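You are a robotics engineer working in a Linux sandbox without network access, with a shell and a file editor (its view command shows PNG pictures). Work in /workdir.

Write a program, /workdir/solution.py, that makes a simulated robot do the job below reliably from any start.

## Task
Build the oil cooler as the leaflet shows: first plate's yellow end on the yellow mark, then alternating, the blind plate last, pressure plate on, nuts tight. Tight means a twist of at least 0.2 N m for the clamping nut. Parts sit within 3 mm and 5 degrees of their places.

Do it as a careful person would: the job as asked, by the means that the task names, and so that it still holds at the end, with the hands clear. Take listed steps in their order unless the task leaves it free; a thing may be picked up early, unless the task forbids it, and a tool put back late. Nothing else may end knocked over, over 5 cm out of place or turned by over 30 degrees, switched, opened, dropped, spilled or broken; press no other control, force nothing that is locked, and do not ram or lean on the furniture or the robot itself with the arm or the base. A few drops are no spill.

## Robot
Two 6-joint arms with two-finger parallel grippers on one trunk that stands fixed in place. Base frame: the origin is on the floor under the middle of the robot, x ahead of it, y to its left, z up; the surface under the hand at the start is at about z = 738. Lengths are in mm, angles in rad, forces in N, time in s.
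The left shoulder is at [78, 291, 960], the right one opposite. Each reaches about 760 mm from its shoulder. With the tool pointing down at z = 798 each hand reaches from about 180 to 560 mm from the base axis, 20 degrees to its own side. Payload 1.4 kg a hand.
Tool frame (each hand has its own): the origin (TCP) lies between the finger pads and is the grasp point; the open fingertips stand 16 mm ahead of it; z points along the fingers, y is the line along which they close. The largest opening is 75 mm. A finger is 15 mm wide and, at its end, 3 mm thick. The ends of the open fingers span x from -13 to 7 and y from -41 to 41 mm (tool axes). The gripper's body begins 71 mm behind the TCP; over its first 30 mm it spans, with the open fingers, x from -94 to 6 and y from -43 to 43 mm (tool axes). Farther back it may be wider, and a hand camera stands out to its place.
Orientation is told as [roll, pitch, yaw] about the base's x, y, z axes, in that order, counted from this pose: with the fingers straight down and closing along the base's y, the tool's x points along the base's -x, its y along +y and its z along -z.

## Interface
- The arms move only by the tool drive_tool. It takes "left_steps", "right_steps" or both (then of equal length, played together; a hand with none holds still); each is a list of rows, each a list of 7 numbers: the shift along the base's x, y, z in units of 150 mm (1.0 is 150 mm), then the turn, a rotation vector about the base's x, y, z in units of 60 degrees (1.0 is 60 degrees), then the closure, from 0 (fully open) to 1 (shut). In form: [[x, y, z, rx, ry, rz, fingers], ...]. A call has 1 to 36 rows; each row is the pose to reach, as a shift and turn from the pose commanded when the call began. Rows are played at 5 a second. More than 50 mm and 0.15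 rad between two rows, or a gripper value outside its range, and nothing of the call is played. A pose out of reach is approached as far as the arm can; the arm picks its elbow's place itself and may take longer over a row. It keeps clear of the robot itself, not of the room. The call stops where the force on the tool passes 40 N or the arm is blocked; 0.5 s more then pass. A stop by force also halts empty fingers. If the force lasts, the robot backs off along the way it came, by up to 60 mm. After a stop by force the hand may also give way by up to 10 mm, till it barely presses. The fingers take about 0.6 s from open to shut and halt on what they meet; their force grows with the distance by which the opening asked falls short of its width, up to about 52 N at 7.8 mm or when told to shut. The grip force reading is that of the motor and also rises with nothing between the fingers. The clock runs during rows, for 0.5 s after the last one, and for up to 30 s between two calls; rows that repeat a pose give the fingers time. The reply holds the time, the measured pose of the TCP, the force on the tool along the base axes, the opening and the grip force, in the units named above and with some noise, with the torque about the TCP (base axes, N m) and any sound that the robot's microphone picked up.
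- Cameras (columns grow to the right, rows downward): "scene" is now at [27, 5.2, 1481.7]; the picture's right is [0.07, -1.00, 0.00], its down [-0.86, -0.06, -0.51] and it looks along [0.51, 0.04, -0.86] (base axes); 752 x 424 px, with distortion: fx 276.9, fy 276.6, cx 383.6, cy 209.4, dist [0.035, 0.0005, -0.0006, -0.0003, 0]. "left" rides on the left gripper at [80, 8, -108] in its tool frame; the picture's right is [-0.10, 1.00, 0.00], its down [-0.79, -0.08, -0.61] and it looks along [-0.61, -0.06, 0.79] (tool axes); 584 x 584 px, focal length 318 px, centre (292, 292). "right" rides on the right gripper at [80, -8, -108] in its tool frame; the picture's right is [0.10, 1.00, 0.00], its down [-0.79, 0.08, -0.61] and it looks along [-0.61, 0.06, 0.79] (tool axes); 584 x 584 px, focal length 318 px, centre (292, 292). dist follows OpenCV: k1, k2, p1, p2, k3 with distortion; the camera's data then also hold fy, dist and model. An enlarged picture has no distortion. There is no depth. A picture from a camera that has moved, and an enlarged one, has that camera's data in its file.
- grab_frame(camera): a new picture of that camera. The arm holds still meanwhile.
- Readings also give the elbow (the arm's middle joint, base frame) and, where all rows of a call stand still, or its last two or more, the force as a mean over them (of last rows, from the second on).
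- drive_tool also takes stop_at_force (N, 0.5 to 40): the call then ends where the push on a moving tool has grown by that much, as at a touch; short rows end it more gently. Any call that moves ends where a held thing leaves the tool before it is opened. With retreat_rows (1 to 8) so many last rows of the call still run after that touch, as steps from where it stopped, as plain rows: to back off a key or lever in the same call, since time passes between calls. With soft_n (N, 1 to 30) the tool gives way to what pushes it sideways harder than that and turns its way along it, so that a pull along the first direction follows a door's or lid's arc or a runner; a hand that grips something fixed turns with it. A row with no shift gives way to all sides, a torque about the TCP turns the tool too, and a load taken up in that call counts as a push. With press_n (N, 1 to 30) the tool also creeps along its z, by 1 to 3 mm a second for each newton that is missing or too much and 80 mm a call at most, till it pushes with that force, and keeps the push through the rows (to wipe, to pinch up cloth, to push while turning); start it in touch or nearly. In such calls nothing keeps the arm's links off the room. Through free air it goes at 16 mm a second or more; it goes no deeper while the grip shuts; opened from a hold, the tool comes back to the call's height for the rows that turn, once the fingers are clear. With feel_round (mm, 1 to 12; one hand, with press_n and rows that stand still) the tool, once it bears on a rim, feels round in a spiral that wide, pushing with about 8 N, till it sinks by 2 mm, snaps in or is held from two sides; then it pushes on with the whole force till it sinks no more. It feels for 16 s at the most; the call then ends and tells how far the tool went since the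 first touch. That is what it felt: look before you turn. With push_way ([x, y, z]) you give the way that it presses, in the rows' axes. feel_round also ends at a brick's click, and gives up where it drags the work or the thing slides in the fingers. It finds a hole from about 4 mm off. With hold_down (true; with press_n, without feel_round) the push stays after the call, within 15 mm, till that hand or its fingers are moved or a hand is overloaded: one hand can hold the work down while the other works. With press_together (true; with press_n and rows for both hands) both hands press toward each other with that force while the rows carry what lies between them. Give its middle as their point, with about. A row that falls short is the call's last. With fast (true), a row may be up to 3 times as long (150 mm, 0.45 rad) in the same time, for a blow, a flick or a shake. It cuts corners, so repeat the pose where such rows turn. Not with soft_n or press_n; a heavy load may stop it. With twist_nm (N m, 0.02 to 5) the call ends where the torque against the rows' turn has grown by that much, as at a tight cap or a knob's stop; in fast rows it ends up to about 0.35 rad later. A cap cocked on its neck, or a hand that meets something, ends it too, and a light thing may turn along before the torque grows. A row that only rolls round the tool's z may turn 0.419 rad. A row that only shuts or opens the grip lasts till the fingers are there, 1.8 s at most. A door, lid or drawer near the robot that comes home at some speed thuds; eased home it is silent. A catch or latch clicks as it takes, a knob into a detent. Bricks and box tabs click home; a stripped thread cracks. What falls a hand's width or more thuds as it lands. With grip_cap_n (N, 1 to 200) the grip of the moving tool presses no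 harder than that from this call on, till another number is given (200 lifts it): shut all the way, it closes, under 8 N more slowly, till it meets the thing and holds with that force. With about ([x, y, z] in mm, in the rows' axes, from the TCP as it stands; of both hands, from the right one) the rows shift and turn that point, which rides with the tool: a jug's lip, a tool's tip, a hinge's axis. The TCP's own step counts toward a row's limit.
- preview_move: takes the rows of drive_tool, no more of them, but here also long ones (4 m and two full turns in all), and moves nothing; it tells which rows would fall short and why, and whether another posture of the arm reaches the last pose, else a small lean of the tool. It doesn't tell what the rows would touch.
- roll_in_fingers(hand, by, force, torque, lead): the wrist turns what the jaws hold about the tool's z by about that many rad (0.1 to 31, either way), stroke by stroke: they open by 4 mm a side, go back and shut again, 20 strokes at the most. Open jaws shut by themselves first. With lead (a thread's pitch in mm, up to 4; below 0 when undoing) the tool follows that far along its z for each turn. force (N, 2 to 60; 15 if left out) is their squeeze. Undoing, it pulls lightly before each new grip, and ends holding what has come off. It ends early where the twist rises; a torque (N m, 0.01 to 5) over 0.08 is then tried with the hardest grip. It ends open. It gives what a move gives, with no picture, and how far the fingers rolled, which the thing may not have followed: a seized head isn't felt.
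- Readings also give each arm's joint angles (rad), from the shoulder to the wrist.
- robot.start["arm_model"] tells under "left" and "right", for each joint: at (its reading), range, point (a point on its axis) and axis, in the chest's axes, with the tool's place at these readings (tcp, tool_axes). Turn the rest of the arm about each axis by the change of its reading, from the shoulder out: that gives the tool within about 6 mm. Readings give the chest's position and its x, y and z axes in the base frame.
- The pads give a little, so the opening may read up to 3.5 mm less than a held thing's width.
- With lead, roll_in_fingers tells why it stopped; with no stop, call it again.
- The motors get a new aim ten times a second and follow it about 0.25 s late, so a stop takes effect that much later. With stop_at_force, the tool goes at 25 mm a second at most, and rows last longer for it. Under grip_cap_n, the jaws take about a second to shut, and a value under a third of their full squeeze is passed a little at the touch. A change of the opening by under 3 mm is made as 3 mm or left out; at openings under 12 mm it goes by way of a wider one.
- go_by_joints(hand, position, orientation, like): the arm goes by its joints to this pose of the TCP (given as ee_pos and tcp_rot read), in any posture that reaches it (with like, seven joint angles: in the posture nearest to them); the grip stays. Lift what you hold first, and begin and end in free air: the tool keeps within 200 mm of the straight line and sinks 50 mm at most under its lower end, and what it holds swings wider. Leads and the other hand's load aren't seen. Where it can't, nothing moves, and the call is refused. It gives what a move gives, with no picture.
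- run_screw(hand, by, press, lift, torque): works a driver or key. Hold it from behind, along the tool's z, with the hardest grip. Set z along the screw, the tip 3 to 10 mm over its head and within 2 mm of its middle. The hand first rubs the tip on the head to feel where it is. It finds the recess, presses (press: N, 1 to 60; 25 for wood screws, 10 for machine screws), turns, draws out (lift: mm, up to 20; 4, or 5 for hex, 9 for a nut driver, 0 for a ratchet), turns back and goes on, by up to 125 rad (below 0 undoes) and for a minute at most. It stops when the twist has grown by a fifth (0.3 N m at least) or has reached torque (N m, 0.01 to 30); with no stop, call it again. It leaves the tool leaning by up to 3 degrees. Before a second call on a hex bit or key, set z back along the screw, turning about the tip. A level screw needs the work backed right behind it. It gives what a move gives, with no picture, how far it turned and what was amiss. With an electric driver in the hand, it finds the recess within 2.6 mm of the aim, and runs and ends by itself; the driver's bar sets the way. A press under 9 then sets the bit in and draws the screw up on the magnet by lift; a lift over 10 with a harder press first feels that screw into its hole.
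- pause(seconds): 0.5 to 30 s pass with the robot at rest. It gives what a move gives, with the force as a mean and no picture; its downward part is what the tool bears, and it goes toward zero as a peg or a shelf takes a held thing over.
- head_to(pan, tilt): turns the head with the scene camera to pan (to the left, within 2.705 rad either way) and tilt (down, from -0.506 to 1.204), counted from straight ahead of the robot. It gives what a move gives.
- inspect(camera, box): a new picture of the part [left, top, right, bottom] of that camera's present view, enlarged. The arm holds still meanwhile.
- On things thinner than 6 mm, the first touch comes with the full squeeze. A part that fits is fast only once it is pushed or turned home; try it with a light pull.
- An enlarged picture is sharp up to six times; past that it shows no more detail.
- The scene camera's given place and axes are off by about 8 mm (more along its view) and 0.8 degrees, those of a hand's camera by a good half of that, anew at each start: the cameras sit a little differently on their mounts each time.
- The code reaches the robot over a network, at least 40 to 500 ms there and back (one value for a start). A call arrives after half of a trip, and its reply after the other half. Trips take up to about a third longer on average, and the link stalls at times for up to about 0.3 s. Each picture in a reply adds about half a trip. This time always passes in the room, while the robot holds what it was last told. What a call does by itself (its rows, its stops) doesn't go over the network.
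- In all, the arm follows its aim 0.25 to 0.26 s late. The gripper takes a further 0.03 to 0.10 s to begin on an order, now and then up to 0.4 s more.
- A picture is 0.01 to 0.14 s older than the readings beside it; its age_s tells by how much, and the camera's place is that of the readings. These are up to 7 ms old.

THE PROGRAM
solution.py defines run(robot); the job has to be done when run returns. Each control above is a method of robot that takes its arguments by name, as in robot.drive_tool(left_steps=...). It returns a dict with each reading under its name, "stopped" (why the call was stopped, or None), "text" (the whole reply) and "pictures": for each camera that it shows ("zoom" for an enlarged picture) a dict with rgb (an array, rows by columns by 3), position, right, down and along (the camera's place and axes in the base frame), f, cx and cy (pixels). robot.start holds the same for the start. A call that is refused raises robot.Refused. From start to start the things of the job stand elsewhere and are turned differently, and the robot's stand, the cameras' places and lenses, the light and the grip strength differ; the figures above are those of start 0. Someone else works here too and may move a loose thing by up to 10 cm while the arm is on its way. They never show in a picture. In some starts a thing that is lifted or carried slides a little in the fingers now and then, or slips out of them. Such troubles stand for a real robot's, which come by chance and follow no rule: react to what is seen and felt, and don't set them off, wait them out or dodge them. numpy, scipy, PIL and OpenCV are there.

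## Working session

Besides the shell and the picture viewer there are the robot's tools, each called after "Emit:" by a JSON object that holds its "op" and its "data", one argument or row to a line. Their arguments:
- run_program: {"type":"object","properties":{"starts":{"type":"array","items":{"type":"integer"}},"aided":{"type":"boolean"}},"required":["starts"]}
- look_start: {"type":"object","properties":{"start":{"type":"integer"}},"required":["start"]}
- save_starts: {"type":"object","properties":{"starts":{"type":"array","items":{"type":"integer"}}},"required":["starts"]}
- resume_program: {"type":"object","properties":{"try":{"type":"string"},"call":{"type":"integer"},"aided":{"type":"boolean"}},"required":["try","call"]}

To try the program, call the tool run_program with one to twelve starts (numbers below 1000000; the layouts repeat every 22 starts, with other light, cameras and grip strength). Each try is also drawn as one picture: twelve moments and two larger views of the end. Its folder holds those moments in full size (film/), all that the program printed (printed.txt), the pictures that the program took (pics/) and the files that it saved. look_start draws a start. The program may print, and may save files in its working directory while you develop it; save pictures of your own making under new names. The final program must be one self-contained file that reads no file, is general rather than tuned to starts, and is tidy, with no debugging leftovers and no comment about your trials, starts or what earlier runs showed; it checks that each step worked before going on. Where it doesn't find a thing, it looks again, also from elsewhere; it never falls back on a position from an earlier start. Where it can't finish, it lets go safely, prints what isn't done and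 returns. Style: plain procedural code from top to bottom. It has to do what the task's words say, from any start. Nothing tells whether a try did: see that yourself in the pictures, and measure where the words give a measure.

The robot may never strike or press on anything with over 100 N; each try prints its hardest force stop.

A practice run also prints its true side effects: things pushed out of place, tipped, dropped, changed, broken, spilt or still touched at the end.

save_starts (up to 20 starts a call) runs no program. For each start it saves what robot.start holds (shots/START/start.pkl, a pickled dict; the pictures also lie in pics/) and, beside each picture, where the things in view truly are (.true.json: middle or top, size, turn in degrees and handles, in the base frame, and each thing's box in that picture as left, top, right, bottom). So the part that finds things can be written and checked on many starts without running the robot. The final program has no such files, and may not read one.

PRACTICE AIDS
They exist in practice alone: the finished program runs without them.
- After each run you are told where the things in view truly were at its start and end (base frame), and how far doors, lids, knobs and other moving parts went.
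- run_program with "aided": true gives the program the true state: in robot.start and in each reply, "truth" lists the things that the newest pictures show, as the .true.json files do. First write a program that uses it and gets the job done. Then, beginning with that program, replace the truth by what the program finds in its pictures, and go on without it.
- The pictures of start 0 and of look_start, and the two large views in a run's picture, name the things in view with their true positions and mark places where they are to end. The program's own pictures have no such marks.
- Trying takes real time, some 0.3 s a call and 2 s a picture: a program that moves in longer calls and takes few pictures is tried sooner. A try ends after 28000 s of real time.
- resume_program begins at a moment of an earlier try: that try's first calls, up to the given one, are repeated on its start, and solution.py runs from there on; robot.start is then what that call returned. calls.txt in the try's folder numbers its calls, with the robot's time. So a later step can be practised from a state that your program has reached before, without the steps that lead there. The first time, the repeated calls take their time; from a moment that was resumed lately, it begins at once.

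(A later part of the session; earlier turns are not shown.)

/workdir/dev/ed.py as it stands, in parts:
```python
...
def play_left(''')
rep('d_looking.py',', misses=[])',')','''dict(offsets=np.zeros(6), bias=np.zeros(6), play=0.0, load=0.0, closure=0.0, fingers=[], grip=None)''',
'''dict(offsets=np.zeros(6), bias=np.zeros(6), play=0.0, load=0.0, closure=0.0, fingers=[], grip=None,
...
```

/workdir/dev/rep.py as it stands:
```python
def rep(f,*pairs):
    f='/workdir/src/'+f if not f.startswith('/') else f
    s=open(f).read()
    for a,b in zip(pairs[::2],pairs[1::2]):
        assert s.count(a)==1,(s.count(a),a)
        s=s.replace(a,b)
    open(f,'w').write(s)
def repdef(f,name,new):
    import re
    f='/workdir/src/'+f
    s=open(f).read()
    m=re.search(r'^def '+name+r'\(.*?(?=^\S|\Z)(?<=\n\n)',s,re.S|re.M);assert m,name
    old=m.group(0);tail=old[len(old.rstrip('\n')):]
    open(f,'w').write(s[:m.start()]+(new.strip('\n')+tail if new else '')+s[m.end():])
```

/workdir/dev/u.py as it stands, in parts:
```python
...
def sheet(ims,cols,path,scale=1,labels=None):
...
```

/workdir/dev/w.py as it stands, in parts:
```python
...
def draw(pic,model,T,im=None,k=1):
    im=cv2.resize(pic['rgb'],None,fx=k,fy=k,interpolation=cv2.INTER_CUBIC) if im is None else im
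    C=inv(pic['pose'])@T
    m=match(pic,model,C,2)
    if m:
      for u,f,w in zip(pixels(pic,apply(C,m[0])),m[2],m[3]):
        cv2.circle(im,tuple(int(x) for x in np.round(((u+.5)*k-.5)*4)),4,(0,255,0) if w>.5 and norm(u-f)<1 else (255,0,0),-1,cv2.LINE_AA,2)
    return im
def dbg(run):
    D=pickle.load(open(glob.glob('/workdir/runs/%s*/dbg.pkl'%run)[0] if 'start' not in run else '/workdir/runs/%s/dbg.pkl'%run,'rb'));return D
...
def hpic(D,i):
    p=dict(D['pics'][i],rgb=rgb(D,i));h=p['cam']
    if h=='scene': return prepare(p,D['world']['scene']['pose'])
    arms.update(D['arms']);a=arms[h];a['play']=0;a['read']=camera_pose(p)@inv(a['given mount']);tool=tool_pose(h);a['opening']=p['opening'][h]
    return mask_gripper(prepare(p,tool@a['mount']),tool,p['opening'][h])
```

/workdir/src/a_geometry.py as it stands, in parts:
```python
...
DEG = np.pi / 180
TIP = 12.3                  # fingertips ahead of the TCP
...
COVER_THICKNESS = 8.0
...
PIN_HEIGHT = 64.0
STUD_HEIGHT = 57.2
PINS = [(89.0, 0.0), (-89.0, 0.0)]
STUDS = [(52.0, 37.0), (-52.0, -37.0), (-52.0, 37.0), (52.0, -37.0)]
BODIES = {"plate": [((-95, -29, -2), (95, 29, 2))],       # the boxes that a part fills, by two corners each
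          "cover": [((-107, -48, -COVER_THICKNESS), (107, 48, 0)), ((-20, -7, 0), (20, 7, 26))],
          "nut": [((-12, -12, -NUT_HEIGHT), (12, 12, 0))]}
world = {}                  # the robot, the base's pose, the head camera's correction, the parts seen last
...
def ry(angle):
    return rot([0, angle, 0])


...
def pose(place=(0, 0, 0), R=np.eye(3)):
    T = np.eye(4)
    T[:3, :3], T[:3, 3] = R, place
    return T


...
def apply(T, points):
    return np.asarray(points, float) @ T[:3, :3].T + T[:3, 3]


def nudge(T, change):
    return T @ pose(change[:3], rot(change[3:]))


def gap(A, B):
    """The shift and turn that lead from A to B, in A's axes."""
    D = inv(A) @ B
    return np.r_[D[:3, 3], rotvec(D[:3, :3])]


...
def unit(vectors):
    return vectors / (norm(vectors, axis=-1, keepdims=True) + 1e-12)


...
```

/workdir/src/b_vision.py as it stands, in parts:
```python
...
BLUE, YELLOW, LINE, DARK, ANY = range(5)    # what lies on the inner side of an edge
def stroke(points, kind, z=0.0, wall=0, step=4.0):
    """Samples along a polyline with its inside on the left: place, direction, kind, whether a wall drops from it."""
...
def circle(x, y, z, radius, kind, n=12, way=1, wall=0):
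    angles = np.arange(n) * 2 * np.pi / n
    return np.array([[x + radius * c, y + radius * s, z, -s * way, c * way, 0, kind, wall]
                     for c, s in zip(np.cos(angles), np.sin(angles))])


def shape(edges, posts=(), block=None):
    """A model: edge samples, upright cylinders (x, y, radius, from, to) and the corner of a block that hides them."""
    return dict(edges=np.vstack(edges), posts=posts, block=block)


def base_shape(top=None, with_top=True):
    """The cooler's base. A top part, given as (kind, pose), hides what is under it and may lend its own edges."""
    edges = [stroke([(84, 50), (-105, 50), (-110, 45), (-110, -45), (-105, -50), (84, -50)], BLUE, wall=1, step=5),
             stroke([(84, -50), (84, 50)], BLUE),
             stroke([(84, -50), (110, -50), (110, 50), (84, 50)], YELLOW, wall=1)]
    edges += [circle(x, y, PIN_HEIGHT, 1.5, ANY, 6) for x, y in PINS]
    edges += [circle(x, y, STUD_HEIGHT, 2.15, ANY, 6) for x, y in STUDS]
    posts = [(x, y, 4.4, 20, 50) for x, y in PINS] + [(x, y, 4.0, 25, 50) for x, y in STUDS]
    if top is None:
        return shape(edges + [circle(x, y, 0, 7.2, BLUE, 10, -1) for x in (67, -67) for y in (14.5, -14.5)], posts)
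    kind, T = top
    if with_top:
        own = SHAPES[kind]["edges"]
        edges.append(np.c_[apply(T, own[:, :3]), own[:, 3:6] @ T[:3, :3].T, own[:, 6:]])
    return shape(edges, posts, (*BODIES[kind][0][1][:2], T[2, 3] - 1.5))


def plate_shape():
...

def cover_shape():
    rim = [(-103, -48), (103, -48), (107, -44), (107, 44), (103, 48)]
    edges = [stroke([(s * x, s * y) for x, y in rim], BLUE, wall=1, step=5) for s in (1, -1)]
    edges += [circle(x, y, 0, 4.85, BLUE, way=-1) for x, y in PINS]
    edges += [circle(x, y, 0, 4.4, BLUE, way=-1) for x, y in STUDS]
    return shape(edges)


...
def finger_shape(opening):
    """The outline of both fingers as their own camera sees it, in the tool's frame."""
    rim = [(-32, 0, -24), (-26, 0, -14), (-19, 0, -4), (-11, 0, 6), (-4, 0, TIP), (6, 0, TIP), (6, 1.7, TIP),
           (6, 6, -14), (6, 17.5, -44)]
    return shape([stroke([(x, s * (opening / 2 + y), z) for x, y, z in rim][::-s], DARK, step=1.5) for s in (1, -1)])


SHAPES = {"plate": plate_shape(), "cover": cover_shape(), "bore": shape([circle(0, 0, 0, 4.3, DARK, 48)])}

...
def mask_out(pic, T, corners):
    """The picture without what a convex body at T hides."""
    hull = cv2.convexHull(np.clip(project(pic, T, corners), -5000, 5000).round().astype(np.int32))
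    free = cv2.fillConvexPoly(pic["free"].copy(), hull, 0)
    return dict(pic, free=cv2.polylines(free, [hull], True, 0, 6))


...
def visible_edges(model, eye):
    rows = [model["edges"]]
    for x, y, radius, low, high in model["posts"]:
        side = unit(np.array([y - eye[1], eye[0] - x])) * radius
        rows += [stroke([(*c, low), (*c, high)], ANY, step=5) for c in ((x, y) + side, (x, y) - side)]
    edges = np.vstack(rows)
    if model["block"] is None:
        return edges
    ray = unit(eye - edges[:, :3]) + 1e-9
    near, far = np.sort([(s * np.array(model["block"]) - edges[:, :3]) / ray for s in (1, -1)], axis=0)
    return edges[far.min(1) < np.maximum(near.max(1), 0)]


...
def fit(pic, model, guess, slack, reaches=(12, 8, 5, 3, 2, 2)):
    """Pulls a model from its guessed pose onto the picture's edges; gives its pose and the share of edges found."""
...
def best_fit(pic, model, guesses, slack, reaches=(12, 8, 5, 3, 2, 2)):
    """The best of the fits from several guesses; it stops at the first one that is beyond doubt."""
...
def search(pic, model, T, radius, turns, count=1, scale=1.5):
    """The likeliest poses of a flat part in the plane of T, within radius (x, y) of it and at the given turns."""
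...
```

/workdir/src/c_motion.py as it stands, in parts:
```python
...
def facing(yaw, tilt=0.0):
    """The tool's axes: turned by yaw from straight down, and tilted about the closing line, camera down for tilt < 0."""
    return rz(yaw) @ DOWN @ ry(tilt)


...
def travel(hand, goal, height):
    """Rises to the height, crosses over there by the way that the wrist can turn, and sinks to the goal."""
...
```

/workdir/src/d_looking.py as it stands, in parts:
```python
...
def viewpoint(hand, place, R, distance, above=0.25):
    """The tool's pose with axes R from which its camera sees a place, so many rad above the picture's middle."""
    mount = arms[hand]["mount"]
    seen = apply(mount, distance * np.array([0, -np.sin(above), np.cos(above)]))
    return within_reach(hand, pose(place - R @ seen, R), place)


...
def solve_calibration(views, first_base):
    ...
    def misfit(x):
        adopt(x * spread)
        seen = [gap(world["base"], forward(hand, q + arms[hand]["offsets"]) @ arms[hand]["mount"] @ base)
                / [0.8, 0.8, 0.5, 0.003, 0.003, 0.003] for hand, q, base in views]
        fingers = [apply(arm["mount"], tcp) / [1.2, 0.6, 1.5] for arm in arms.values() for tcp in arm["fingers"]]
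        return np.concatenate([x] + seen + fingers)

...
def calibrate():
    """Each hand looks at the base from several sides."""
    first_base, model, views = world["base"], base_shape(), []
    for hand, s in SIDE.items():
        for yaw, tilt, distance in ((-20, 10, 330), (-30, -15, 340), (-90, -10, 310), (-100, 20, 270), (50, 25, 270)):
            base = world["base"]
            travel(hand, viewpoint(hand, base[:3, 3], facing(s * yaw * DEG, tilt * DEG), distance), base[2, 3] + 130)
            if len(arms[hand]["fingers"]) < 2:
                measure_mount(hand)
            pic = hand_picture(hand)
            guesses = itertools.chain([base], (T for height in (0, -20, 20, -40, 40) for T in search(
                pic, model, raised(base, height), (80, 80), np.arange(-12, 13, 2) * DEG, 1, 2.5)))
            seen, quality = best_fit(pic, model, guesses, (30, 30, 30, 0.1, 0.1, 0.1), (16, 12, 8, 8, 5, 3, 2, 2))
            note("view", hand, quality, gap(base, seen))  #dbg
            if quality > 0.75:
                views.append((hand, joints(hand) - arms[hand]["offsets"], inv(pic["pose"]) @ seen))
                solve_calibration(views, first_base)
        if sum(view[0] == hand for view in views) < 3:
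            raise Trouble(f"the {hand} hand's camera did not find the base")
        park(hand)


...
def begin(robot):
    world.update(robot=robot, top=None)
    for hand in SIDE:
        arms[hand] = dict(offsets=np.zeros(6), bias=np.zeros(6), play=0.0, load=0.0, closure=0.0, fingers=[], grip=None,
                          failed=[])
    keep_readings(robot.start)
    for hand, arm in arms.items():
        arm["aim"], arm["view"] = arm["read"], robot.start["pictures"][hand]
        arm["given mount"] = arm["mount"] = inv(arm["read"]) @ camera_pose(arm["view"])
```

```bash
cd /workdir && cp -r src dev/src_before_hover && cd dev && cat > ed2.py <<'EOF'
from rep import *
rep('b_vision.py',
'''def shape(edges, posts=(), block=None):
    """A model: edge samples, upright cylinders (x, y, radius, from, to) and the corner of a block that hides them."""
    return dict(edges=np.vstack(edges), posts=posts, block=block)''',
'''def shape(edges, posts=(), boxes=()):
    """A model: edge samples, upright cylinders (x, y, radius, from, to) and boxes that hide what is behind them."""
    return dict(edges=np.vstack(edges), posts=posts, boxes=boxes)''',
'''    return shape(edges, posts, (*BODIES[kind][0][1][:2], T[2, 3] - 1.5))''',
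'''    (low, high), *handle = BODIES[kind]
    boxes = [((*low[:2], -1), (*high[:2], T[2, 3] - 1.5))] + [np.add(box, [0, 0, T[2, 3]]) for box in handle]
    boxes += [((x - 12, y - 12, 0), (x + 12, y + 12, STUD_HEIGHT + 5)) for x, y in world["studs taken"]]
    return shape(edges, posts, boxes)''',
'''    rim = [(-32, 0, -24), (-26, 0, -14), (-19, 0, -4), (-11, 0, 6), (-4, 0, TIP), (6, 0, TIP), (6, 1.7, TIP),
           (6, 6, -14), (6, 17.5, -44)]''',
'''    rim = [(-31, 0, -22.3), (-25, 0, -12.3), (-18, 0, -2.3), (-10, 0, 7.7), (-3, 0, 14), (7, 0, 14), (7, 1.7, 14),
           (7, 6, -12.3), (7, 17.5, -42.3)]''',
'''    if model["block"] is None:
        return edges
    ray = unit(eye - edges[:, :3]) + 1e-9
    near, far = np.sort([(s * np.array(model["block"]) - edges[:, :3]) / ray for s in (1, -1)], axis=0)
    return edges[far.min(1) < np.maximum(near.max(1), 0)]''',
'''    for box in model["boxes"]:
        ray = unit(eye - edges[:, :3]) + 1e-9
        near, far = np.sort([(corner - edges[:, :3]) / ray for corner in np.array(box)], axis=0)
        edges = edges[far.min(1) < np.maximum(near.max(1), 0)]
    return edges''')
rep('d_looking.py',
'''/ [1.2, 0.6, 1.5] for arm''','''/ 0.2 for arm''',
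'''        for yaw, tilt, distance in ((-20, 10, 330), (-30, -15, 340), (-90, -10, 310), (-100, 20, 270), (50, 25, 270)):
            base = world["base"]
            travel(hand, viewpoint(hand, base[:3, 3], facing(s * yaw * DEG, tilt * DEG), distance), base[2, 3] + 130)''',
'''        for yaw, tilt, pitch, distance in stations:
            base, R = world["base"], ry(-pitch * DEG) @ facing(s * yaw * DEG, tilt * DEG)
            travel(hand, viewpoint(hand, base[:3, 3], R, distance), base[2, 3] + 130)''',
'''    first_base, model, views = world["base"], base_shape(), []
''','''    first_base, model, views = world["base"], base_shape(), []
    stations = [(-20, 10, 0, 330), (-30, -15, 0, 340), (-90, -10, 0, 310), (-120, -15, 30, 310), (-90, 0, 30, 340),
                (-60, -15, 15, 340), (60, 15, 30, 320), (30, 15, 30, 310)]
''',
'''world.update(robot=robot, top=None)''','''world.update({"robot": robot, "top": None, "studs taken": []})''')
EOF
python ed2.py; cat > t52.py <<'EOF'
from w import *
import re
rng=np.random.default_rng(0)
def look(pic,model,expected,slack,reaches,grid):
    shifts=sorted(itertools.product(*grid),key=norm)
    T,q=best_fit(pic,model,[pose(s)@expected for s in shifts],slack,reaches)
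    return max((T,q),fit(pic,model,T,slack,(4,3,2,2)),key=lambda r:r[1])
S1=(6,6,4,.01,.01,.02);S2=(8,8,6,.015,.015,.03);S3=(12,12,6,.02,.02,.02)
G1=((0,-7,7,-14,14),(0,-7,7),(0,-4,4));G2=((0,-7,7,-14,14),(0,-7,7),(0,));G3=((0,-5,5,-10,10,-15,15),(0,-6,6),(0,))
VAR=[(S2,(10,6,4,3,2,2),G1),(S2,(16,10,6,4,3,2,2),G2),(S3,(16,10,6,4,3,2,2),G3)]
for run in sys.argv[1:]:
    D=dbg(run);world.update(D['world']);B=world['base'];tr=D['trace'];N=open('/workdir/runs/%s/notes.txt'%run).read()
    cps=[int(c) for c in re.findall(r'\[c(\d+) p\d+ \d+s\] CHECKPOINT',N)];seen=set()
    for i,t in enumerate(tr):
        if t['tag']!='base' or D['pics'][t['pic']]['cam']=='scene': continue
        step=sum(c<=t['call'] for c in cps)
        kind='nut' if re.search(r'p%d \d+s\] nut at'%t['pic'],N) else 'seat' if re.search(r'p%d \d+s\] SEATED'%t['pic'],N) else None
        if not kind or (step,kind) in seen or (kind=='seat' and step not in (2,9,11)): continue
        seen.add((step,kind))
        pic=hpic(D,t['pic']);pic['pose']=t['cam'];model=t['model']
        if kind=='nut':
            world['studs taken']=STUDS[:step-11];model=base_shape(world['top'])
            h=[u for u in tr[:i] if u['tag']=='held'][-1];pic=mask_out(pic,h['T'],list(itertools.product(*zip(*BODIES['nut'][0]))))
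        else:
            world['studs taken']=[];model=base_shape(('cover' if model['block'][0]>100 else 'plate',pose([0,0,model['block'][2]+1.5])),False)
        ref,q=fit(pic,model,t['T'],S2,(4,3,2,2));o=[]
        E=[pose(np.array([x,rng.uniform(-7,7),rng.uniform(-4,4)]))@nudge(ref,[0,0,0,*rng.uniform(-.015,.015,3)]) for x in (-16,-9,10,16)]
        for v in VAR:
            t0=time.time();R=[look(pic,model,e,*v) for e in E]
            o.append('%4.1f %.2f %.1fs'%(max(norm(gap(ref,T)[:3]) for T,_ in R),min(q for _,q in R),(time.time()-t0)/4))
        print(run,t['pic'],kind,step,'old %.2f new %.2f'%(t['q'],q),' | '.join(o),flush=True)
EOF
(python t52.py 029_start12 029_start7 028_start8 > /tmp/a.txt &  python t52.py 029_start5 029_start9 029_start10 > /tmp/b.txt; wait); cat /tmp/a.txt /tmp/b.txt
```

```text
029_start12 60 seat 2 old 0.83 new 0.84  0.1 0.83 0.7s |  0.0 0.83 0.4s |  0.0 0.84 0.6s
029_start12 143 seat 9 old 0.83 new 0.84  0.2 0.84 0.9s |  0.1 0.83 0.4s |  0.0 0.84 0.6s
029_start12 174 seat 11 old 0.51 new 0.56  9.5 0.52 0.6s |  2.1 0.82 0.2s |  2.0 0.80 0.3s
029_start12 245 nut 11 old 0.81 new 0.82  0.4 0.83 1.1s |  0.1 0.82 0.5s |  0.0 0.82 0.6s
029_start12 287 nut 12 old 0.68 new 0.66  0.9 0.66 0.8s |  0.9 0.66 0.4s |  0.9 0.66 0.5s
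029_start12 386 nut 13 old 0.64 new 0.83  0.0 0.83 1.0s |  0.0 0.83 0.4s |  0.0 0.83 0.6s
029_start7 38 seat 2 old 0.85 new 0.83  0.0 0.83 1.0s |  0.0 0.84 0.5s |  0.0 0.84 0.6s
029_start7 99 seat 9 old 0.79 new 0.77  0.0 0.78 0.9s |  0.0 0.77 0.4s |  0.0 0.77 0.6s
029_start7 117 seat 11 old 0.87 new 0.87  7.9 0.54 0.4s |  8.6 0.63 0.2s |  3.7 0.67 0.3s
029_start7 184 nut 11 old 0.82 new 0.83  0.1 0.83 1.1s |  0.0 0.83 0.5s |  0.0 0.83 0.7s
029_start7 195 nut 12 old 0.64 new 0.70  0.2 0.70 1.0s |  0.2 0.70 0.5s |  0.0 0.70 0.6s
029_start7 394 nut 13 old 0.70 new 0.90  0.1 0.90 0.3s |  9.0 0.64 0.1s |  0.1 0.90 0.2s
029_start7 506 nut 14 old 0.47 new 0.68  0.4 0.68 0.7s |  0.4 0.69 0.3s |  0.1 0.69 0.4s
028_start8 38 seat 2 old 0.87 new 0.88  0.0 0.88 0.5s |  0.0 0.88 0.2s |  0.0 0.88 0.3s
028_start8 91 seat 9 old 0.83 new 0.81  0.0 0.82 0.9s |  0.0 0.81 0.4s |  0.0 0.82 0.6s
028_start8 109 seat 11 old 0.83 new 0.81  0.1 0.81 0.6s |  2.8 0.70 0.2s |  2.9 0.70 0.3s
028_start8 114 nut 11 old 0.82 new 0.81  0.0 0.81 1.0s |  0.0 0.81 0.5s |  0.0 0.81 0.7s
028_start8 125 nut 12 old 0.60 new 0.63  0.0 0.63 0.9s |  0.1 0.63 0.4s |  0.1 0.63 0.6s
028_start8 136 nut 13 old 0.71 new 0.84  0.0 0.84 1.0s |  0.1 0.84 0.4s |  0.0 0.84 0.6s
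028_start8 147 nut 14 old 0.63 new 0.83  0.0 0.83 0.8s |  0.0 0.83 0.3s |  0.0 0.83 0.5s
029_start5 38 seat 2 old 0.86 new 0.86  0.0 0.86 0.6s |  0.0 0.86 0.3s |  0.0 0.86 0.3s
029_start5 95 seat 9 old 0.75 new 0.74  0.0 0.74 0.9s |  0.0 0.74 0.4s |  0.0 0.74 0.6s
029_start5 113 seat 11 old 0.95 new 0.93  2.6 0.70 0.4s |  0.2 0.89 0.2s |  0.2 0.91 0.2s
029_start5 200 nut 11 old 0.67 new 0.66  0.2 0.65 1.1s | 10.0 0.50 0.5s |  0.1 0.65 0.7s
029_start5 211 nut 12 old 0.64 new 0.69  0.1 0.69 0.8s |  2.1 0.53 0.4s |  0.1 0.69 0.5s
029_start5 222 nut 13 old 0.68 new 0.76  0.1 0.76 1.0s |  0.0 0.76 0.5s |  0.1 0.76 0.6s
029_start5 274 nut 14 old 0.49 new 0.59  2.1 0.66 0.9s |  2.1 0.61 0.4s |  3.4 0.60 0.6s
029_start9 38 seat 2 old 0.87 new 0.87  0.0 0.87 0.5s |  0.0 0.87 0.3s |  0.0 0.87 0.2s
029_start9 99 seat 9 old 0.81 new 0.82  0.4 0.82 0.9s |  0.1 0.82 0.4s |  0.2 0.82 0.6s
029_start9 117 seat 11 old 1.00 new 1.00  0.2 1.00 0.3s |  0.4 1.00 0.1s |  1.7 0.70 0.2s
029_start9 166 nut 11 old 0.82 new 0.81  0.1 0.81 1.0s |  0.0 0.81 0.5s |  0.1 0.81 0.6s
029_start9 177 nut 12 old 0.52 new 0.60  4.7 0.55 0.9s |  4.8 0.55 0.4s |  4.8 0.55 0.6s
029_start9 188 nut 13 old 0.74 new 0.86  0.0 0.85 0.3s |  0.0 0.85 0.2s |  0.0 0.86 0.2s
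029_start9 208 nut 14 old 0.59 new 0.79  2.2 0.60 0.9s |  0.0 0.79 0.4s |  0.0 0.79 0.5s
029_start10 38 seat 2 old 0.87 new 0.86  0.0 0.86 0.4s |  0.0 0.86 0.2s |  0.0 0.86 0.2s
029_start10 103 seat 9 old 0.82 new 0.82  0.1 0.82 0.9s |  0.1 0.81 0.4s |  0.0 0.82 0.6s
029_start10 121 seat 11 old 0.81 new 0.82  0.2 0.81 0.6s |  7.2 0.72 0.2s |  7.2 0.72 0.3s
029_start10 155 nut 11 old 0.70 new 0.70  0.6 0.70 0.9s |  0.6 0.70 0.4s |  0.4 0.70 0.6s
029_start10 166 nut 12 old 0.55 new 0.62  2.5 0.56 0.9s |  2.5 0.56 0.4s |  2.5 0.61 0.5s
029_start10 177 nut 13 old 0.69 new 0.84  0.0 0.84 0.9s |  0.0 0.84 0.4s |  0.0 0.84 0.6s
029_start10 197 nut 14 old 0.61 new 0.80  0.2 0.81 0.8s |  0.0 0.81 0.4s |  0.0 0.81 0.5s
```

```bash
cd /workdir/dev && cat > t53.py <<'EOF'
from w import *
ims=[]
for run,p,n in (('029_start9',177,1),('029_start10',166,1),('029_start5',274,3),('029_start7',117,0)):
    D=dbg(run);world.update(D['world']);tr=D['trace'];i=[i for i,t in enumerate(tr) if t['tag']=='base' and t['pic']==p][0];t=tr[i]
    pic=hpic(D,p);pic['pose']=t['cam'];world['studs taken']=STUDS[:n];model=base_shape(world['top'])
    if n: h=[u for u in tr[:i] if u['tag']=='held'][-1];pic=mask_out(pic,h['T'],list(itertools.product(*zip(*BODIES['nut'][0]))))
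    T,q=fit(pic,model,t['T'],(8,8,6,.015,.015,.03),(4,3,2,2));ims.append(draw(pic,model,T))
sheet(ims,2,'a.png',1.1)
EOF
python t53.py
```

```text
(no output)
```

View /workdir/dev/a.png

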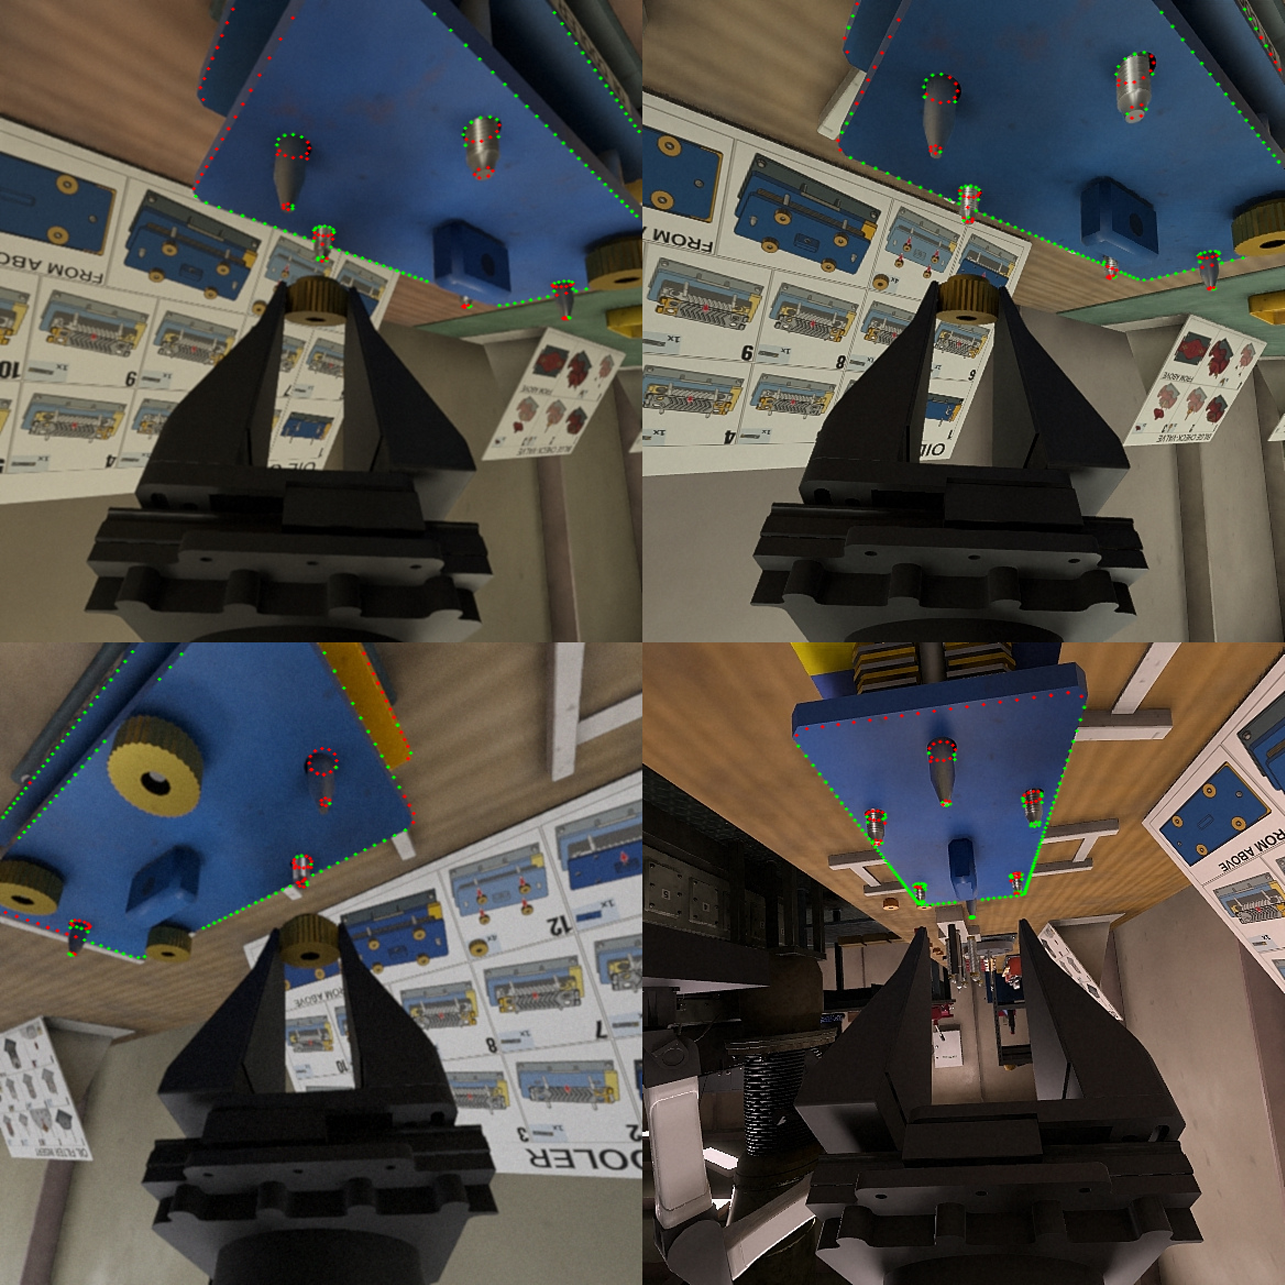

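```bash
cd /workdir/dev && cat > ed3.py <<'EOF'
from rep import *
rep('b_vision.py',
'''upright cylinders (x, y, radius, from, to) and boxes that hide what is behind them."""''',
'''round posts (x, y, profile by radius and height) and boxes that hide things."""''',
'''    posts = [(x, y, 4.4, 20, 50) for x, y in PINS] + [(x, y, 4.0, 25, 50) for x, y in STUDS]
''','''    posts = [(x, y, [(4.4, 20), (4.4, 52), (1.5, PIN_HEIGHT)]) for x, y in PINS]
    posts += [(x, y, [(4, 25), (4, 53), (2.15, STUD_HEIGHT)]) for x, y in STUDS]
''',
'''        own = SHAPES[kind]["edges"]
''','''        own = SHAPES["fitted cover" if kind == "cover" else kind]["edges"]
''',
'''    for x, y, radius, low, high in model["posts"]:
        side = unit(np.array([y - eye[1], eye[0] - x])) * radius
        rows += [stroke([(*c, low), (*c, high)], ANY, step=5) for c in ((x, y) + side, (x, y) - side)]''',
'''    for x, y, profile in model["posts"]:
        side = unit(np.array([y - eye[1], eye[0] - x]))
        rows += [stroke([(*((x, y) + s * radius * side), z) for radius, z in profile], ANY, step=3) for s in (1, -1)]''',
'''SHAPES = {"plate": plate_shape(), "cover": cover_shape(), "bore": shape([circle(0, 0, 0, 4.3, DARK, 48)])}''',
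'''SHAPES = {"plate": plate_shape(), "cover": cover_shape(False), "fitted cover": cover_shape(True),
          "bore": shape([circle(0, 0, 0, 4.3, DARK, 48)])}''')
repdef('b_vision.py','cover_shape','''
def cover_shape(fitted):
    """The pressure plate. Once it is fitted, its holes are filled and its lower rim stands out."""
    rims = [s * np.array([(-103, -48), (103, -48), (107, -44), (107, 44), (103, 48)]) for s in (1, -1)]
    edges = [stroke(rim, BLUE, wall=1, step=5) for rim in rims]
    if fitted:
        return shape(edges + [stroke(1.001 * rim, ANY, -COVER_THICKNESS, step=5) for rim in rims])
    edges += [circle(x, y, 0, 4.85, BLUE, way=-1) for x, y in PINS]
    return shape(edges + [circle(x, y, 0, 4.4, BLUE, way=-1) for x, y in STUDS])
''')
EOF
python ed3.py; python t53.py; sed -i "s/model\['block'\]\[2\]+1.5\])),False)/model['block'][2]+1.5],rz((step-1)*np.pi))),True)/; s/step not in (2,9,11)/step not in (9,11)/" t52.py; sed -i "s/rz((step-1)\*np.pi)/rz(step*np.pi)/" t52.py; (python t52.py 029_start12 029_start7 028_start8 > /tmp/a.txt &  python t52.py 029_start5 029_start9 029_start10 > /tmp/b.txt; wait); cat /tmp/a.txt /tmp/b.txt
```

```text
029_start12 143 seat 9 old 0.83 new 0.80  0.0 0.80 1.7s |  0.0 0.80 0.8s |  0.0 0.80 1.1s
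029_start12 174 seat 11 old 0.51 new 0.74  1.2 0.82 1.3s |  1.2 0.82 0.5s |  1.2 0.83 0.8s
029_start12 245 nut 11 old 0.81 new 0.87  0.1 0.87 0.6s |  0.1 0.87 0.2s |  0.1 0.87 0.4s
029_start12 287 nut 12 old 0.68 new 0.77  7.7 0.52 1.2s |  1.2 0.76 0.5s |  1.2 0.76 0.7s
029_start12 386 nut 13 old 0.64 new 0.88  0.0 0.88 0.5s |  0.0 0.88 0.3s |  0.0 0.88 0.4s
029_start7 99 seat 9 old 0.79 new 0.74  0.0 0.74 1.8s |  0.0 0.74 0.8s |  0.0 0.73 1.1s
029_start7 117 seat 11 old 0.87 new 0.77  0.6 0.89 0.6s |  0.6 0.89 0.3s |  0.6 0.89 0.3s
029_start7 184 nut 11 old 0.82 new 0.88  0.2 0.88 0.7s |  0.1 0.88 0.3s |  0.2 0.88 0.3s
029_start7 195 nut 12 old 0.64 new 0.76  2.0 0.51 1.4s |  0.2 0.77 0.6s |  0.0 0.76 0.8s
029_start7 394 nut 13 old 0.70 new 0.94  0.1 0.94 0.5s |  0.1 0.94 0.2s |  6.0 0.87 0.3s
029_start7 506 nut 14 old 0.47 new 0.76  0.2 0.75 1.1s |  2.3 0.75 0.4s |  0.1 0.75 0.6s
028_start8 91 seat 9 old 0.83 new 0.77  0.1 0.77 1.8s |  0.2 0.77 0.8s |  0.1 0.77 1.1s
028_start8 109 seat 11 old 0.83 new 0.77  0.5 0.77 1.3s |  0.2 0.77 0.5s |  0.4 0.77 0.8s
028_start8 114 nut 11 old 0.82 new 0.80  0.1 0.80 1.4s |  0.1 0.79 0.6s |  0.4 0.80 0.9s
028_start8 125 nut 12 old 0.60 new 0.65  3.1 0.46 1.2s |  1.6 0.65 0.5s |  1.5 0.67 0.8s
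028_start8 136 nut 13 old 0.71 new 0.90  0.0 0.89 0.8s |  0.0 0.89 0.3s |  0.0 0.89 0.4s
028_start8 147 nut 14 old 0.63 new 0.79  0.0 0.79 1.1s |  0.0 0.79 0.5s |  0.0 0.79 0.7s
029_start5 95 seat 9 old 0.75 new 0.70  0.1 0.71 1.7s |  0.1 0.70 0.8s |  0.1 0.71 1.1s
029_start5 113 seat 11 old 0.95 new 0.83  0.0 0.83 1.3s |  0.0 0.82 0.6s |  0.0 0.82 0.8s
029_start5 200 nut 11 old 0.67 new 0.73  1.9 0.73 1.4s |  1.9 0.73 0.6s |  2.3 0.73 0.9s
029_start5 211 nut 12 old 0.64 new 0.75  1.2 0.61 1.1s |  4.7 0.55 0.5s |  1.2 0.61 0.7s
029_start5 222 nut 13 old 0.68 new 0.80  1.1 0.79 1.4s |  1.0 0.79 0.6s |  0.0 0.81 0.9s
029_start5 274 nut 14 old 0.49 new 0.66  1.2 0.64 1.2s |  2.4 0.64 0.6s |  2.4 0.64 0.8s
029_start9 99 seat 9 old 0.81 new 0.80  0.1 0.78 1.9s |  0.1 0.78 0.9s |  0.1 0.78 1.1s
029_start9 117 seat 11 old 1.00 new 0.74  0.7 0.83 1.2s |  0.7 0.83 0.5s |  0.7 0.83 0.8s
029_start9 166 nut 11 old 0.82 new 0.86  0.1 0.87 0.6s |  0.1 0.87 0.3s |  0.1 0.87 0.3s
029_start9 177 nut 12 old 0.52 new 0.67  2.3 0.60 1.3s |  5.0 0.49 0.6s |  2.4 0.60 0.8s
029_start9 188 nut 13 old 0.74 new 0.84  0.0 0.84 1.4s |  0.0 0.84 0.6s |  0.0 0.84 0.9s
029_start9 208 nut 14 old 0.59 new 0.66  4.6 0.60 1.2s |  4.1 0.55 0.5s |  0.2 0.66 0.7s
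029_start10 103 seat 9 old 0.82 new 0.85  0.1 0.85 1.3s |  0.1 0.85 0.7s |  0.1 0.84 0.8s
029_start10 121 seat 11 old 0.81 new 0.80  1.0 0.78 1.3s |  0.9 0.78 0.6s |  0.9 0.78 0.7s
029_start10 155 nut 11 old 0.70 new 0.81  0.4 0.81 1.3s |  0.3 0.80 0.6s |  0.2 0.81 0.8s
029_start10 166 nut 12 old 0.55 new 0.62  2.3 0.53 1.2s |  2.8 0.50 0.5s |  2.3 0.62 0.7s
029_start10 177 nut 13 old 0.69 new 0.92  0.0 0.92 0.6s |  0.0 0.92 0.4s |  0.0 0.92 0.4s
029_start10 197 nut 14 old 0.61 new 0.81  0.0 0.81 1.2s |  0.0 0.81 0.5s |  0.0 0.81 0.7s
```

View /workdir/dev/a.png

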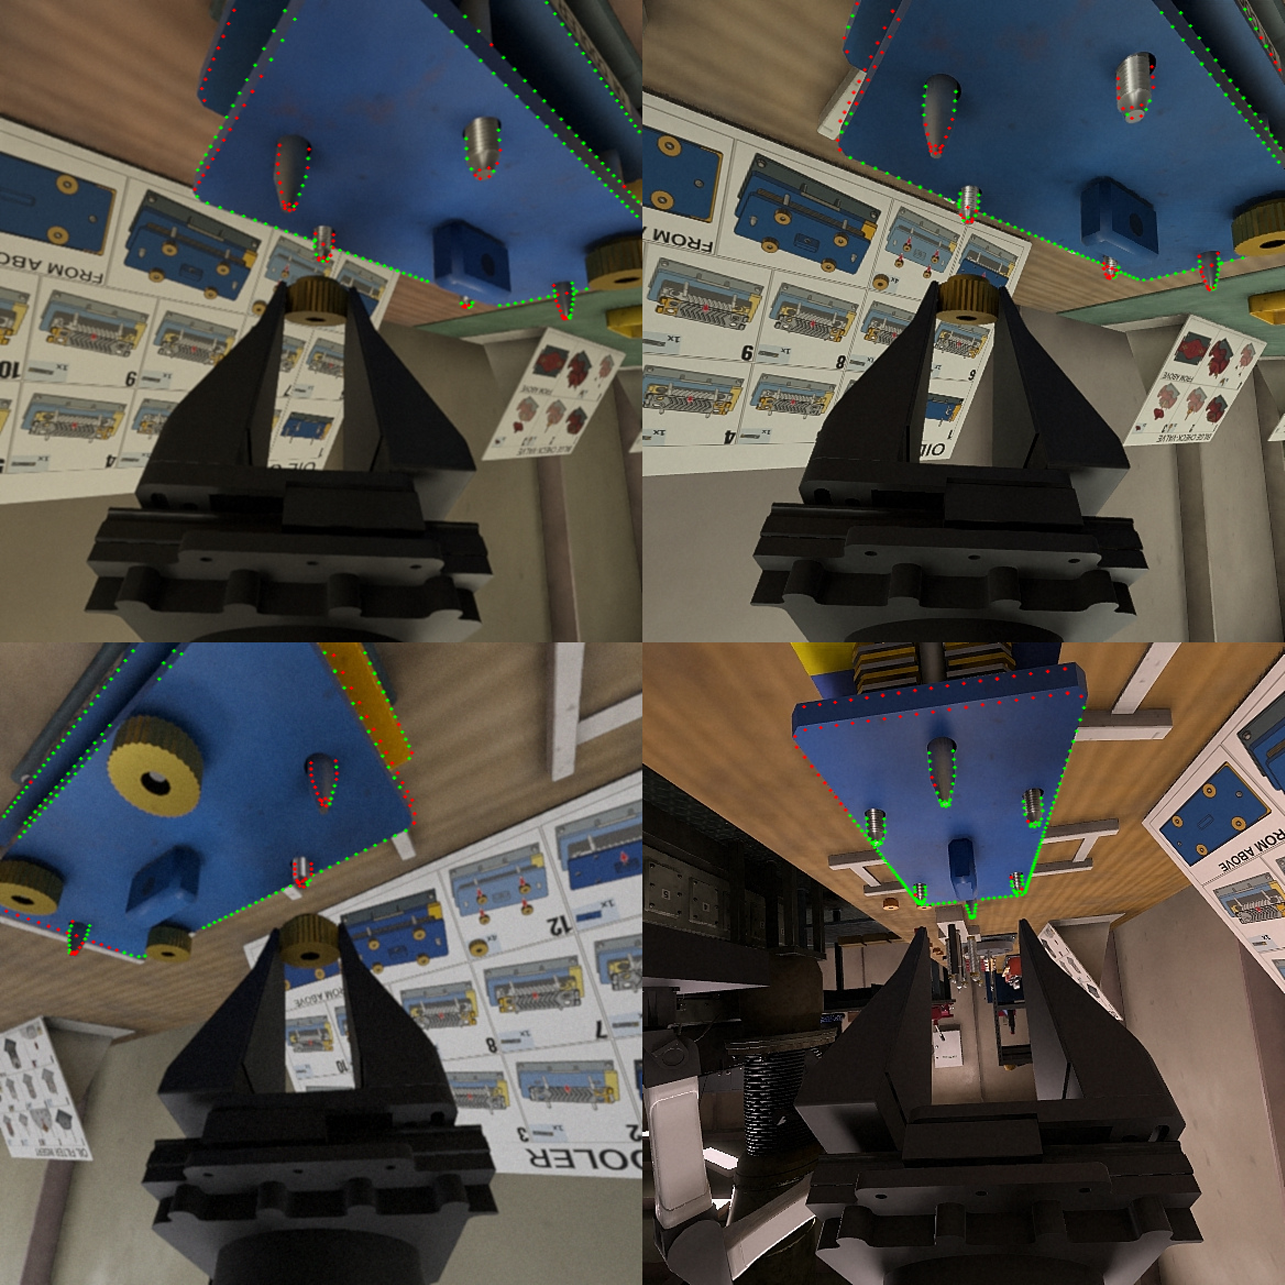

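```bash
cd /workdir/dev && python - <<'EOF'
s=open('t52.py').read()
a=s.index('def look');b=s.index('for run in')
s=s[:a]+'''
AX=np.vstack([np.eye(3),-np.eye(3)])
def look(pic,model,expected,slack,reaches,grid,steps):
    shifts=sorted(itertools.product(*grid),key=norm)
    best=best_fit(pic,model,[pose(s)@expected for s in shifts],slack,reaches)
    for step,r in steps:
        best=max([best]+[fit(pic,model,best[0]@pose(step*w),slack,r) for w in AX],key=lambda r:r[1])
    return best
S2=(8,8,6,.015,.015,.03)
G2=((0,-7,7,-14,14),(0,-7,7),(0,));G1=((0,-10,10),(0,-7,7),(0,))
R0=(16,10,6,4,3,2,2);R1=(6,4,3,2,2);R2=(10,6,4,3,2,2)
VAR=[(S2,R0,G2,((3,R1),(3,R1))),(S2,R0,G1,((6,R2),(3,R1),(2,R1))),(S2,R0,G2,((5,R1),(3,R1),(2,R1),(3,R1)))]
'''+s[b:]
s=s.replace("step not in (9,11)","step not in (11,)")
a=s.index("        for v in VAR:")
s=s[:a]+'''        RR=[];TT=[]
        for v in VAR:
            t0=time.time();RR.append([look(pic,model,e,*v) for e in E]);TT.append((time.time()-t0)/4)
        ref,q=max(sum(RR,[]),key=lambda r:r[1]);P=[*STUDS[step-11],57]
        o=['%4.1f %.2f %.1fs'%(max(norm(apply(T,P)-apply(ref,P)) for T,_ in R),min(q for _,q in R),tt) for R,tt in zip(RR,TT)]
        print(run,t['pic'],kind,step,'old %.2f best %.2f'%(t['q'],q),(apply(t['T'],P)-apply(ref,P)).round(1),' | '.join(o),flush=True)
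'''
open('t54.py','w').write(s)
EOF
(python t54.py 029_start12 029_start7 028_start8 > /tmp/a.txt &  python t54.py 029_start5 029_start9 029_start10 > /tmp/b.txt; wait); cat /tmp/a.txt /tmp/b.txt
```

```text
029_start12 174 seat 11 old 0.51 best 0.83 [-0.6  0.8 -0.7]  0.2 0.83 0.8s |  0.1 0.83 0.8s |  0.2 0.83 1.1s
029_start12 245 nut 11 old 0.81 best 0.88 [ 0.1  0.  -0.3]  0.1 0.87 0.6s |  0.1 0.87 0.6s |  0.1 0.87 0.8s
029_start12 287 nut 12 old 0.68 best 0.79 [-0.3  0.8  0.3]  0.0 0.79 0.7s | 10.9 0.53 0.6s |  0.6 0.76 0.9s
029_start12 386 nut 13 old 0.64 best 0.89 [ 0.1 -0.1 -0.1] 11.8 0.54 0.6s |  0.1 0.89 0.7s | 11.8 0.54 0.9s
029_start7 117 seat 11 old 0.87 best 0.90 [-0.3 -0.8  0.9]  0.2 0.89 0.5s |  0.0 0.89 0.6s |  0.0 0.89 0.8s
029_start7 184 nut 11 old 0.82 best 0.92 [ 0.3  0.3 -0.6]  0.0 0.91 0.5s |  0.1 0.91 0.7s |  0.0 0.91 0.8s
029_start7 195 nut 12 old 0.64 best 0.77 [-0.1 -0.6  0.1]  0.0 0.76 0.9s |  9.1 0.51 0.8s |  0.0 0.76 1.1s
029_start7 394 nut 13 old 0.70 best 0.95 [ 0.   0.  -0.1]  0.2 0.95 0.4s |  0.1 0.94 0.6s |  0.2 0.94 0.7s
029_start7 506 nut 14 old 0.47 best 0.77 [ 0.1  1.4 -0.6]  1.5 0.77 0.7s |  1.5 0.76 0.6s |  1.5 0.77 0.9s
028_start8 109 seat 11 old 0.83 best 0.81 [-0.   0.3  1.3]  0.8 0.78 0.8s |  1.0 0.77 0.8s |  0.8 0.78 1.0s
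028_start8 114 nut 11 old 0.82 best 0.86 [0.1 0.3 0. ]  0.4 0.84 0.9s |  0.0 0.85 0.9s |  0.4 0.84 1.2s
028_start8 125 nut 12 old 0.60 best 0.67 [-0.1  1.   0.1]  0.6 0.67 0.8s |  0.6 0.67 0.8s |  0.6 0.67 1.1s
028_start8 136 nut 13 old 0.71 best 0.93 [ 0.1 -0.2 -0. ]  0.0 0.92 0.5s |  0.0 0.92 0.6s |  0.0 0.92 0.8s
028_start8 147 nut 14 old 0.63 best 0.80 [ 0.1  0.1 -0.2]  0.1 0.79 0.7s |  0.0 0.79 0.6s |  0.1 0.79 0.9s
029_start5 113 seat 11 old 0.95 best 0.84 [-0.1 -0.2  0.6]  0.0 0.83 0.8s |  0.0 0.83 0.7s |  0.0 0.83 1.1s
029_start5 200 nut 11 old 0.67 best 0.75 [ 1.6 -0.1 -1.8]  2.7 0.74 0.9s |  2.6 0.74 0.8s |  2.6 0.74 1.2s
029_start5 211 nut 12 old 0.64 best 0.76 [-0.  -0.  -0.1]  0.0 0.76 0.7s |  0.0 0.74 0.6s |  0.0 0.76 0.9s
029_start5 222 nut 13 old 0.68 best 0.83 [-0.1  0.   0.1]  7.4 0.49 0.8s |  0.1 0.80 0.8s |  0.3 0.81 1.1s
029_start5 274 nut 14 old 0.49 best 0.70 [-2.1  2.1  1.1]  3.6 0.65 0.8s |  8.6 0.46 0.8s |  3.2 0.65 1.1s
029_start9 117 seat 11 old 1.00 best 0.84 [-0.  -0.2  1.4]  0.1 0.83 0.8s |  0.2 0.83 0.7s |  0.1 0.83 1.0s
029_start9 166 nut 11 old 0.82 best 0.88 [ 0.3  0.4 -0.5]  0.0 0.87 0.5s |  0.0 0.87 0.7s |  0.0 0.87 0.8s
029_start9 177 nut 12 old 0.52 best 0.67 [ 0.  -0.5  0. ]  0.0 0.67 0.8s |  0.0 0.67 0.8s |  0.0 0.67 1.1s
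029_start9 188 nut 13 old 0.74 best 0.86 [-0.1 -0.   0.1]  0.1 0.85 0.9s |  0.3 0.85 0.8s |  0.1 0.85 1.1s
029_start9 208 nut 14 old 0.59 best 0.69 [ 0.7  0.5 -0.8]  1.1 0.68 0.8s |  1.1 0.67 0.7s |  1.1 0.68 1.0s
029_start10 121 seat 11 old 0.81 best 0.81 [0.1 0.6 1.3]  0.8 0.80 0.8s |  0.8 0.80 0.7s |  0.8 0.80 1.0s
029_start10 155 nut 11 old 0.70 best 0.84 [-0.6  0.3  1.1]  0.6 0.82 0.8s |  0.6 0.82 0.8s |  0.6 0.82 1.1s
029_start10 166 nut 12 old 0.55 best 0.64 [-0.3 -0.9  0.6]  3.1 0.62 0.8s | 10.4 0.51 0.7s |  3.1 0.62 1.1s
029_start10 177 nut 13 old 0.69 best 0.93 [-0.  -0.2 -0.1]  0.0 0.92 0.6s |  0.0 0.92 0.7s |  0.0 0.92 0.8s
029_start10 197 nut 14 old 0.61 best 0.82 [-0.1  0.   0.1]  0.1 0.82 0.7s |  0.1 0.82 0.7s |  0.1 0.82 1.0s
```

```bash
cd /workdir/dev && cat > t53.py <<'EOF'
from w import *
ims=[];rng=np.random.default_rng(0)
for run,p,n in (('029_start9',177,1),('029_start10',166,1),('029_start5',274,3),('029_start5',200,0)):
    D=dbg(run);world.update(D['world']);tr=D['trace'];i=[i for i,t in enumerate(tr) if t['tag']=='base' and t['pic']==p][0];t=tr[i]
    pic=hpic(D,p);pic['pose']=t['cam'];world['studs taken']=STUDS[:n];model=base_shape(world['top'])
    h=[u for u in tr[:i] if u['tag']=='held'][-1];pic=mask_out(pic,h['T'],list(itertools.product(*zip(*BODIES['nut'][0]))))
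    best=t['T'],0
    for k in range(150):
        best=max(best,fit(pic,model,nudge(best[0],rng.normal(size=6)*[2,2,2,.02,.02,.02]),(8,8,6,.05,.05,.05),(6,4,3,2,2)),key=lambda r:r[1])
    print(run,p,best[1],gap(t['T'],best[0])*[1,1,1,57,57,57],gap(world['base'],best[0])*[1,1,1,57,57,57],pic['f'],pic['cx'],pic['cy'],[k for k in pic if k in('dist','fy')])
    ims.append(draw(pic,model,best[0]))
sheet(ims,2,'a.png',1.1)
EOF
python t53.py
```

```text
029_start9 177 0.6766388416290283 [ 0.4  -0.03 -0.09 -0.02  0.05  0.03] [ 0.73 -0.77 -2.29 -0.13  0.06 -0.22] 318.3 292.0 292.0 []
029_start10 166 0.6739146113395691 [ 0.88 -1.32 -1.15 -0.96 -0.15  0.18] [ 0.38 -0.41 -3.32 -1.14 -0.01 -0.15] 318.3 292.0 292.0 []
029_start5 274 0.6638137102127075 [-2.42  0.24  0.54  2.03  0.39 -0.22] [-3.57 -0.15 -1.26  1.    0.71 -0.41] 318.3 292.0 292.0 []
029_start5 200 0.745890736579895 [ 1.26  0.37  1.57 -0.72 -0.74  0.5 ] [ 0.23 -1.25 -1.66 -1.2  -0.26  0.26] 318.3 292.0 292.0 []
```

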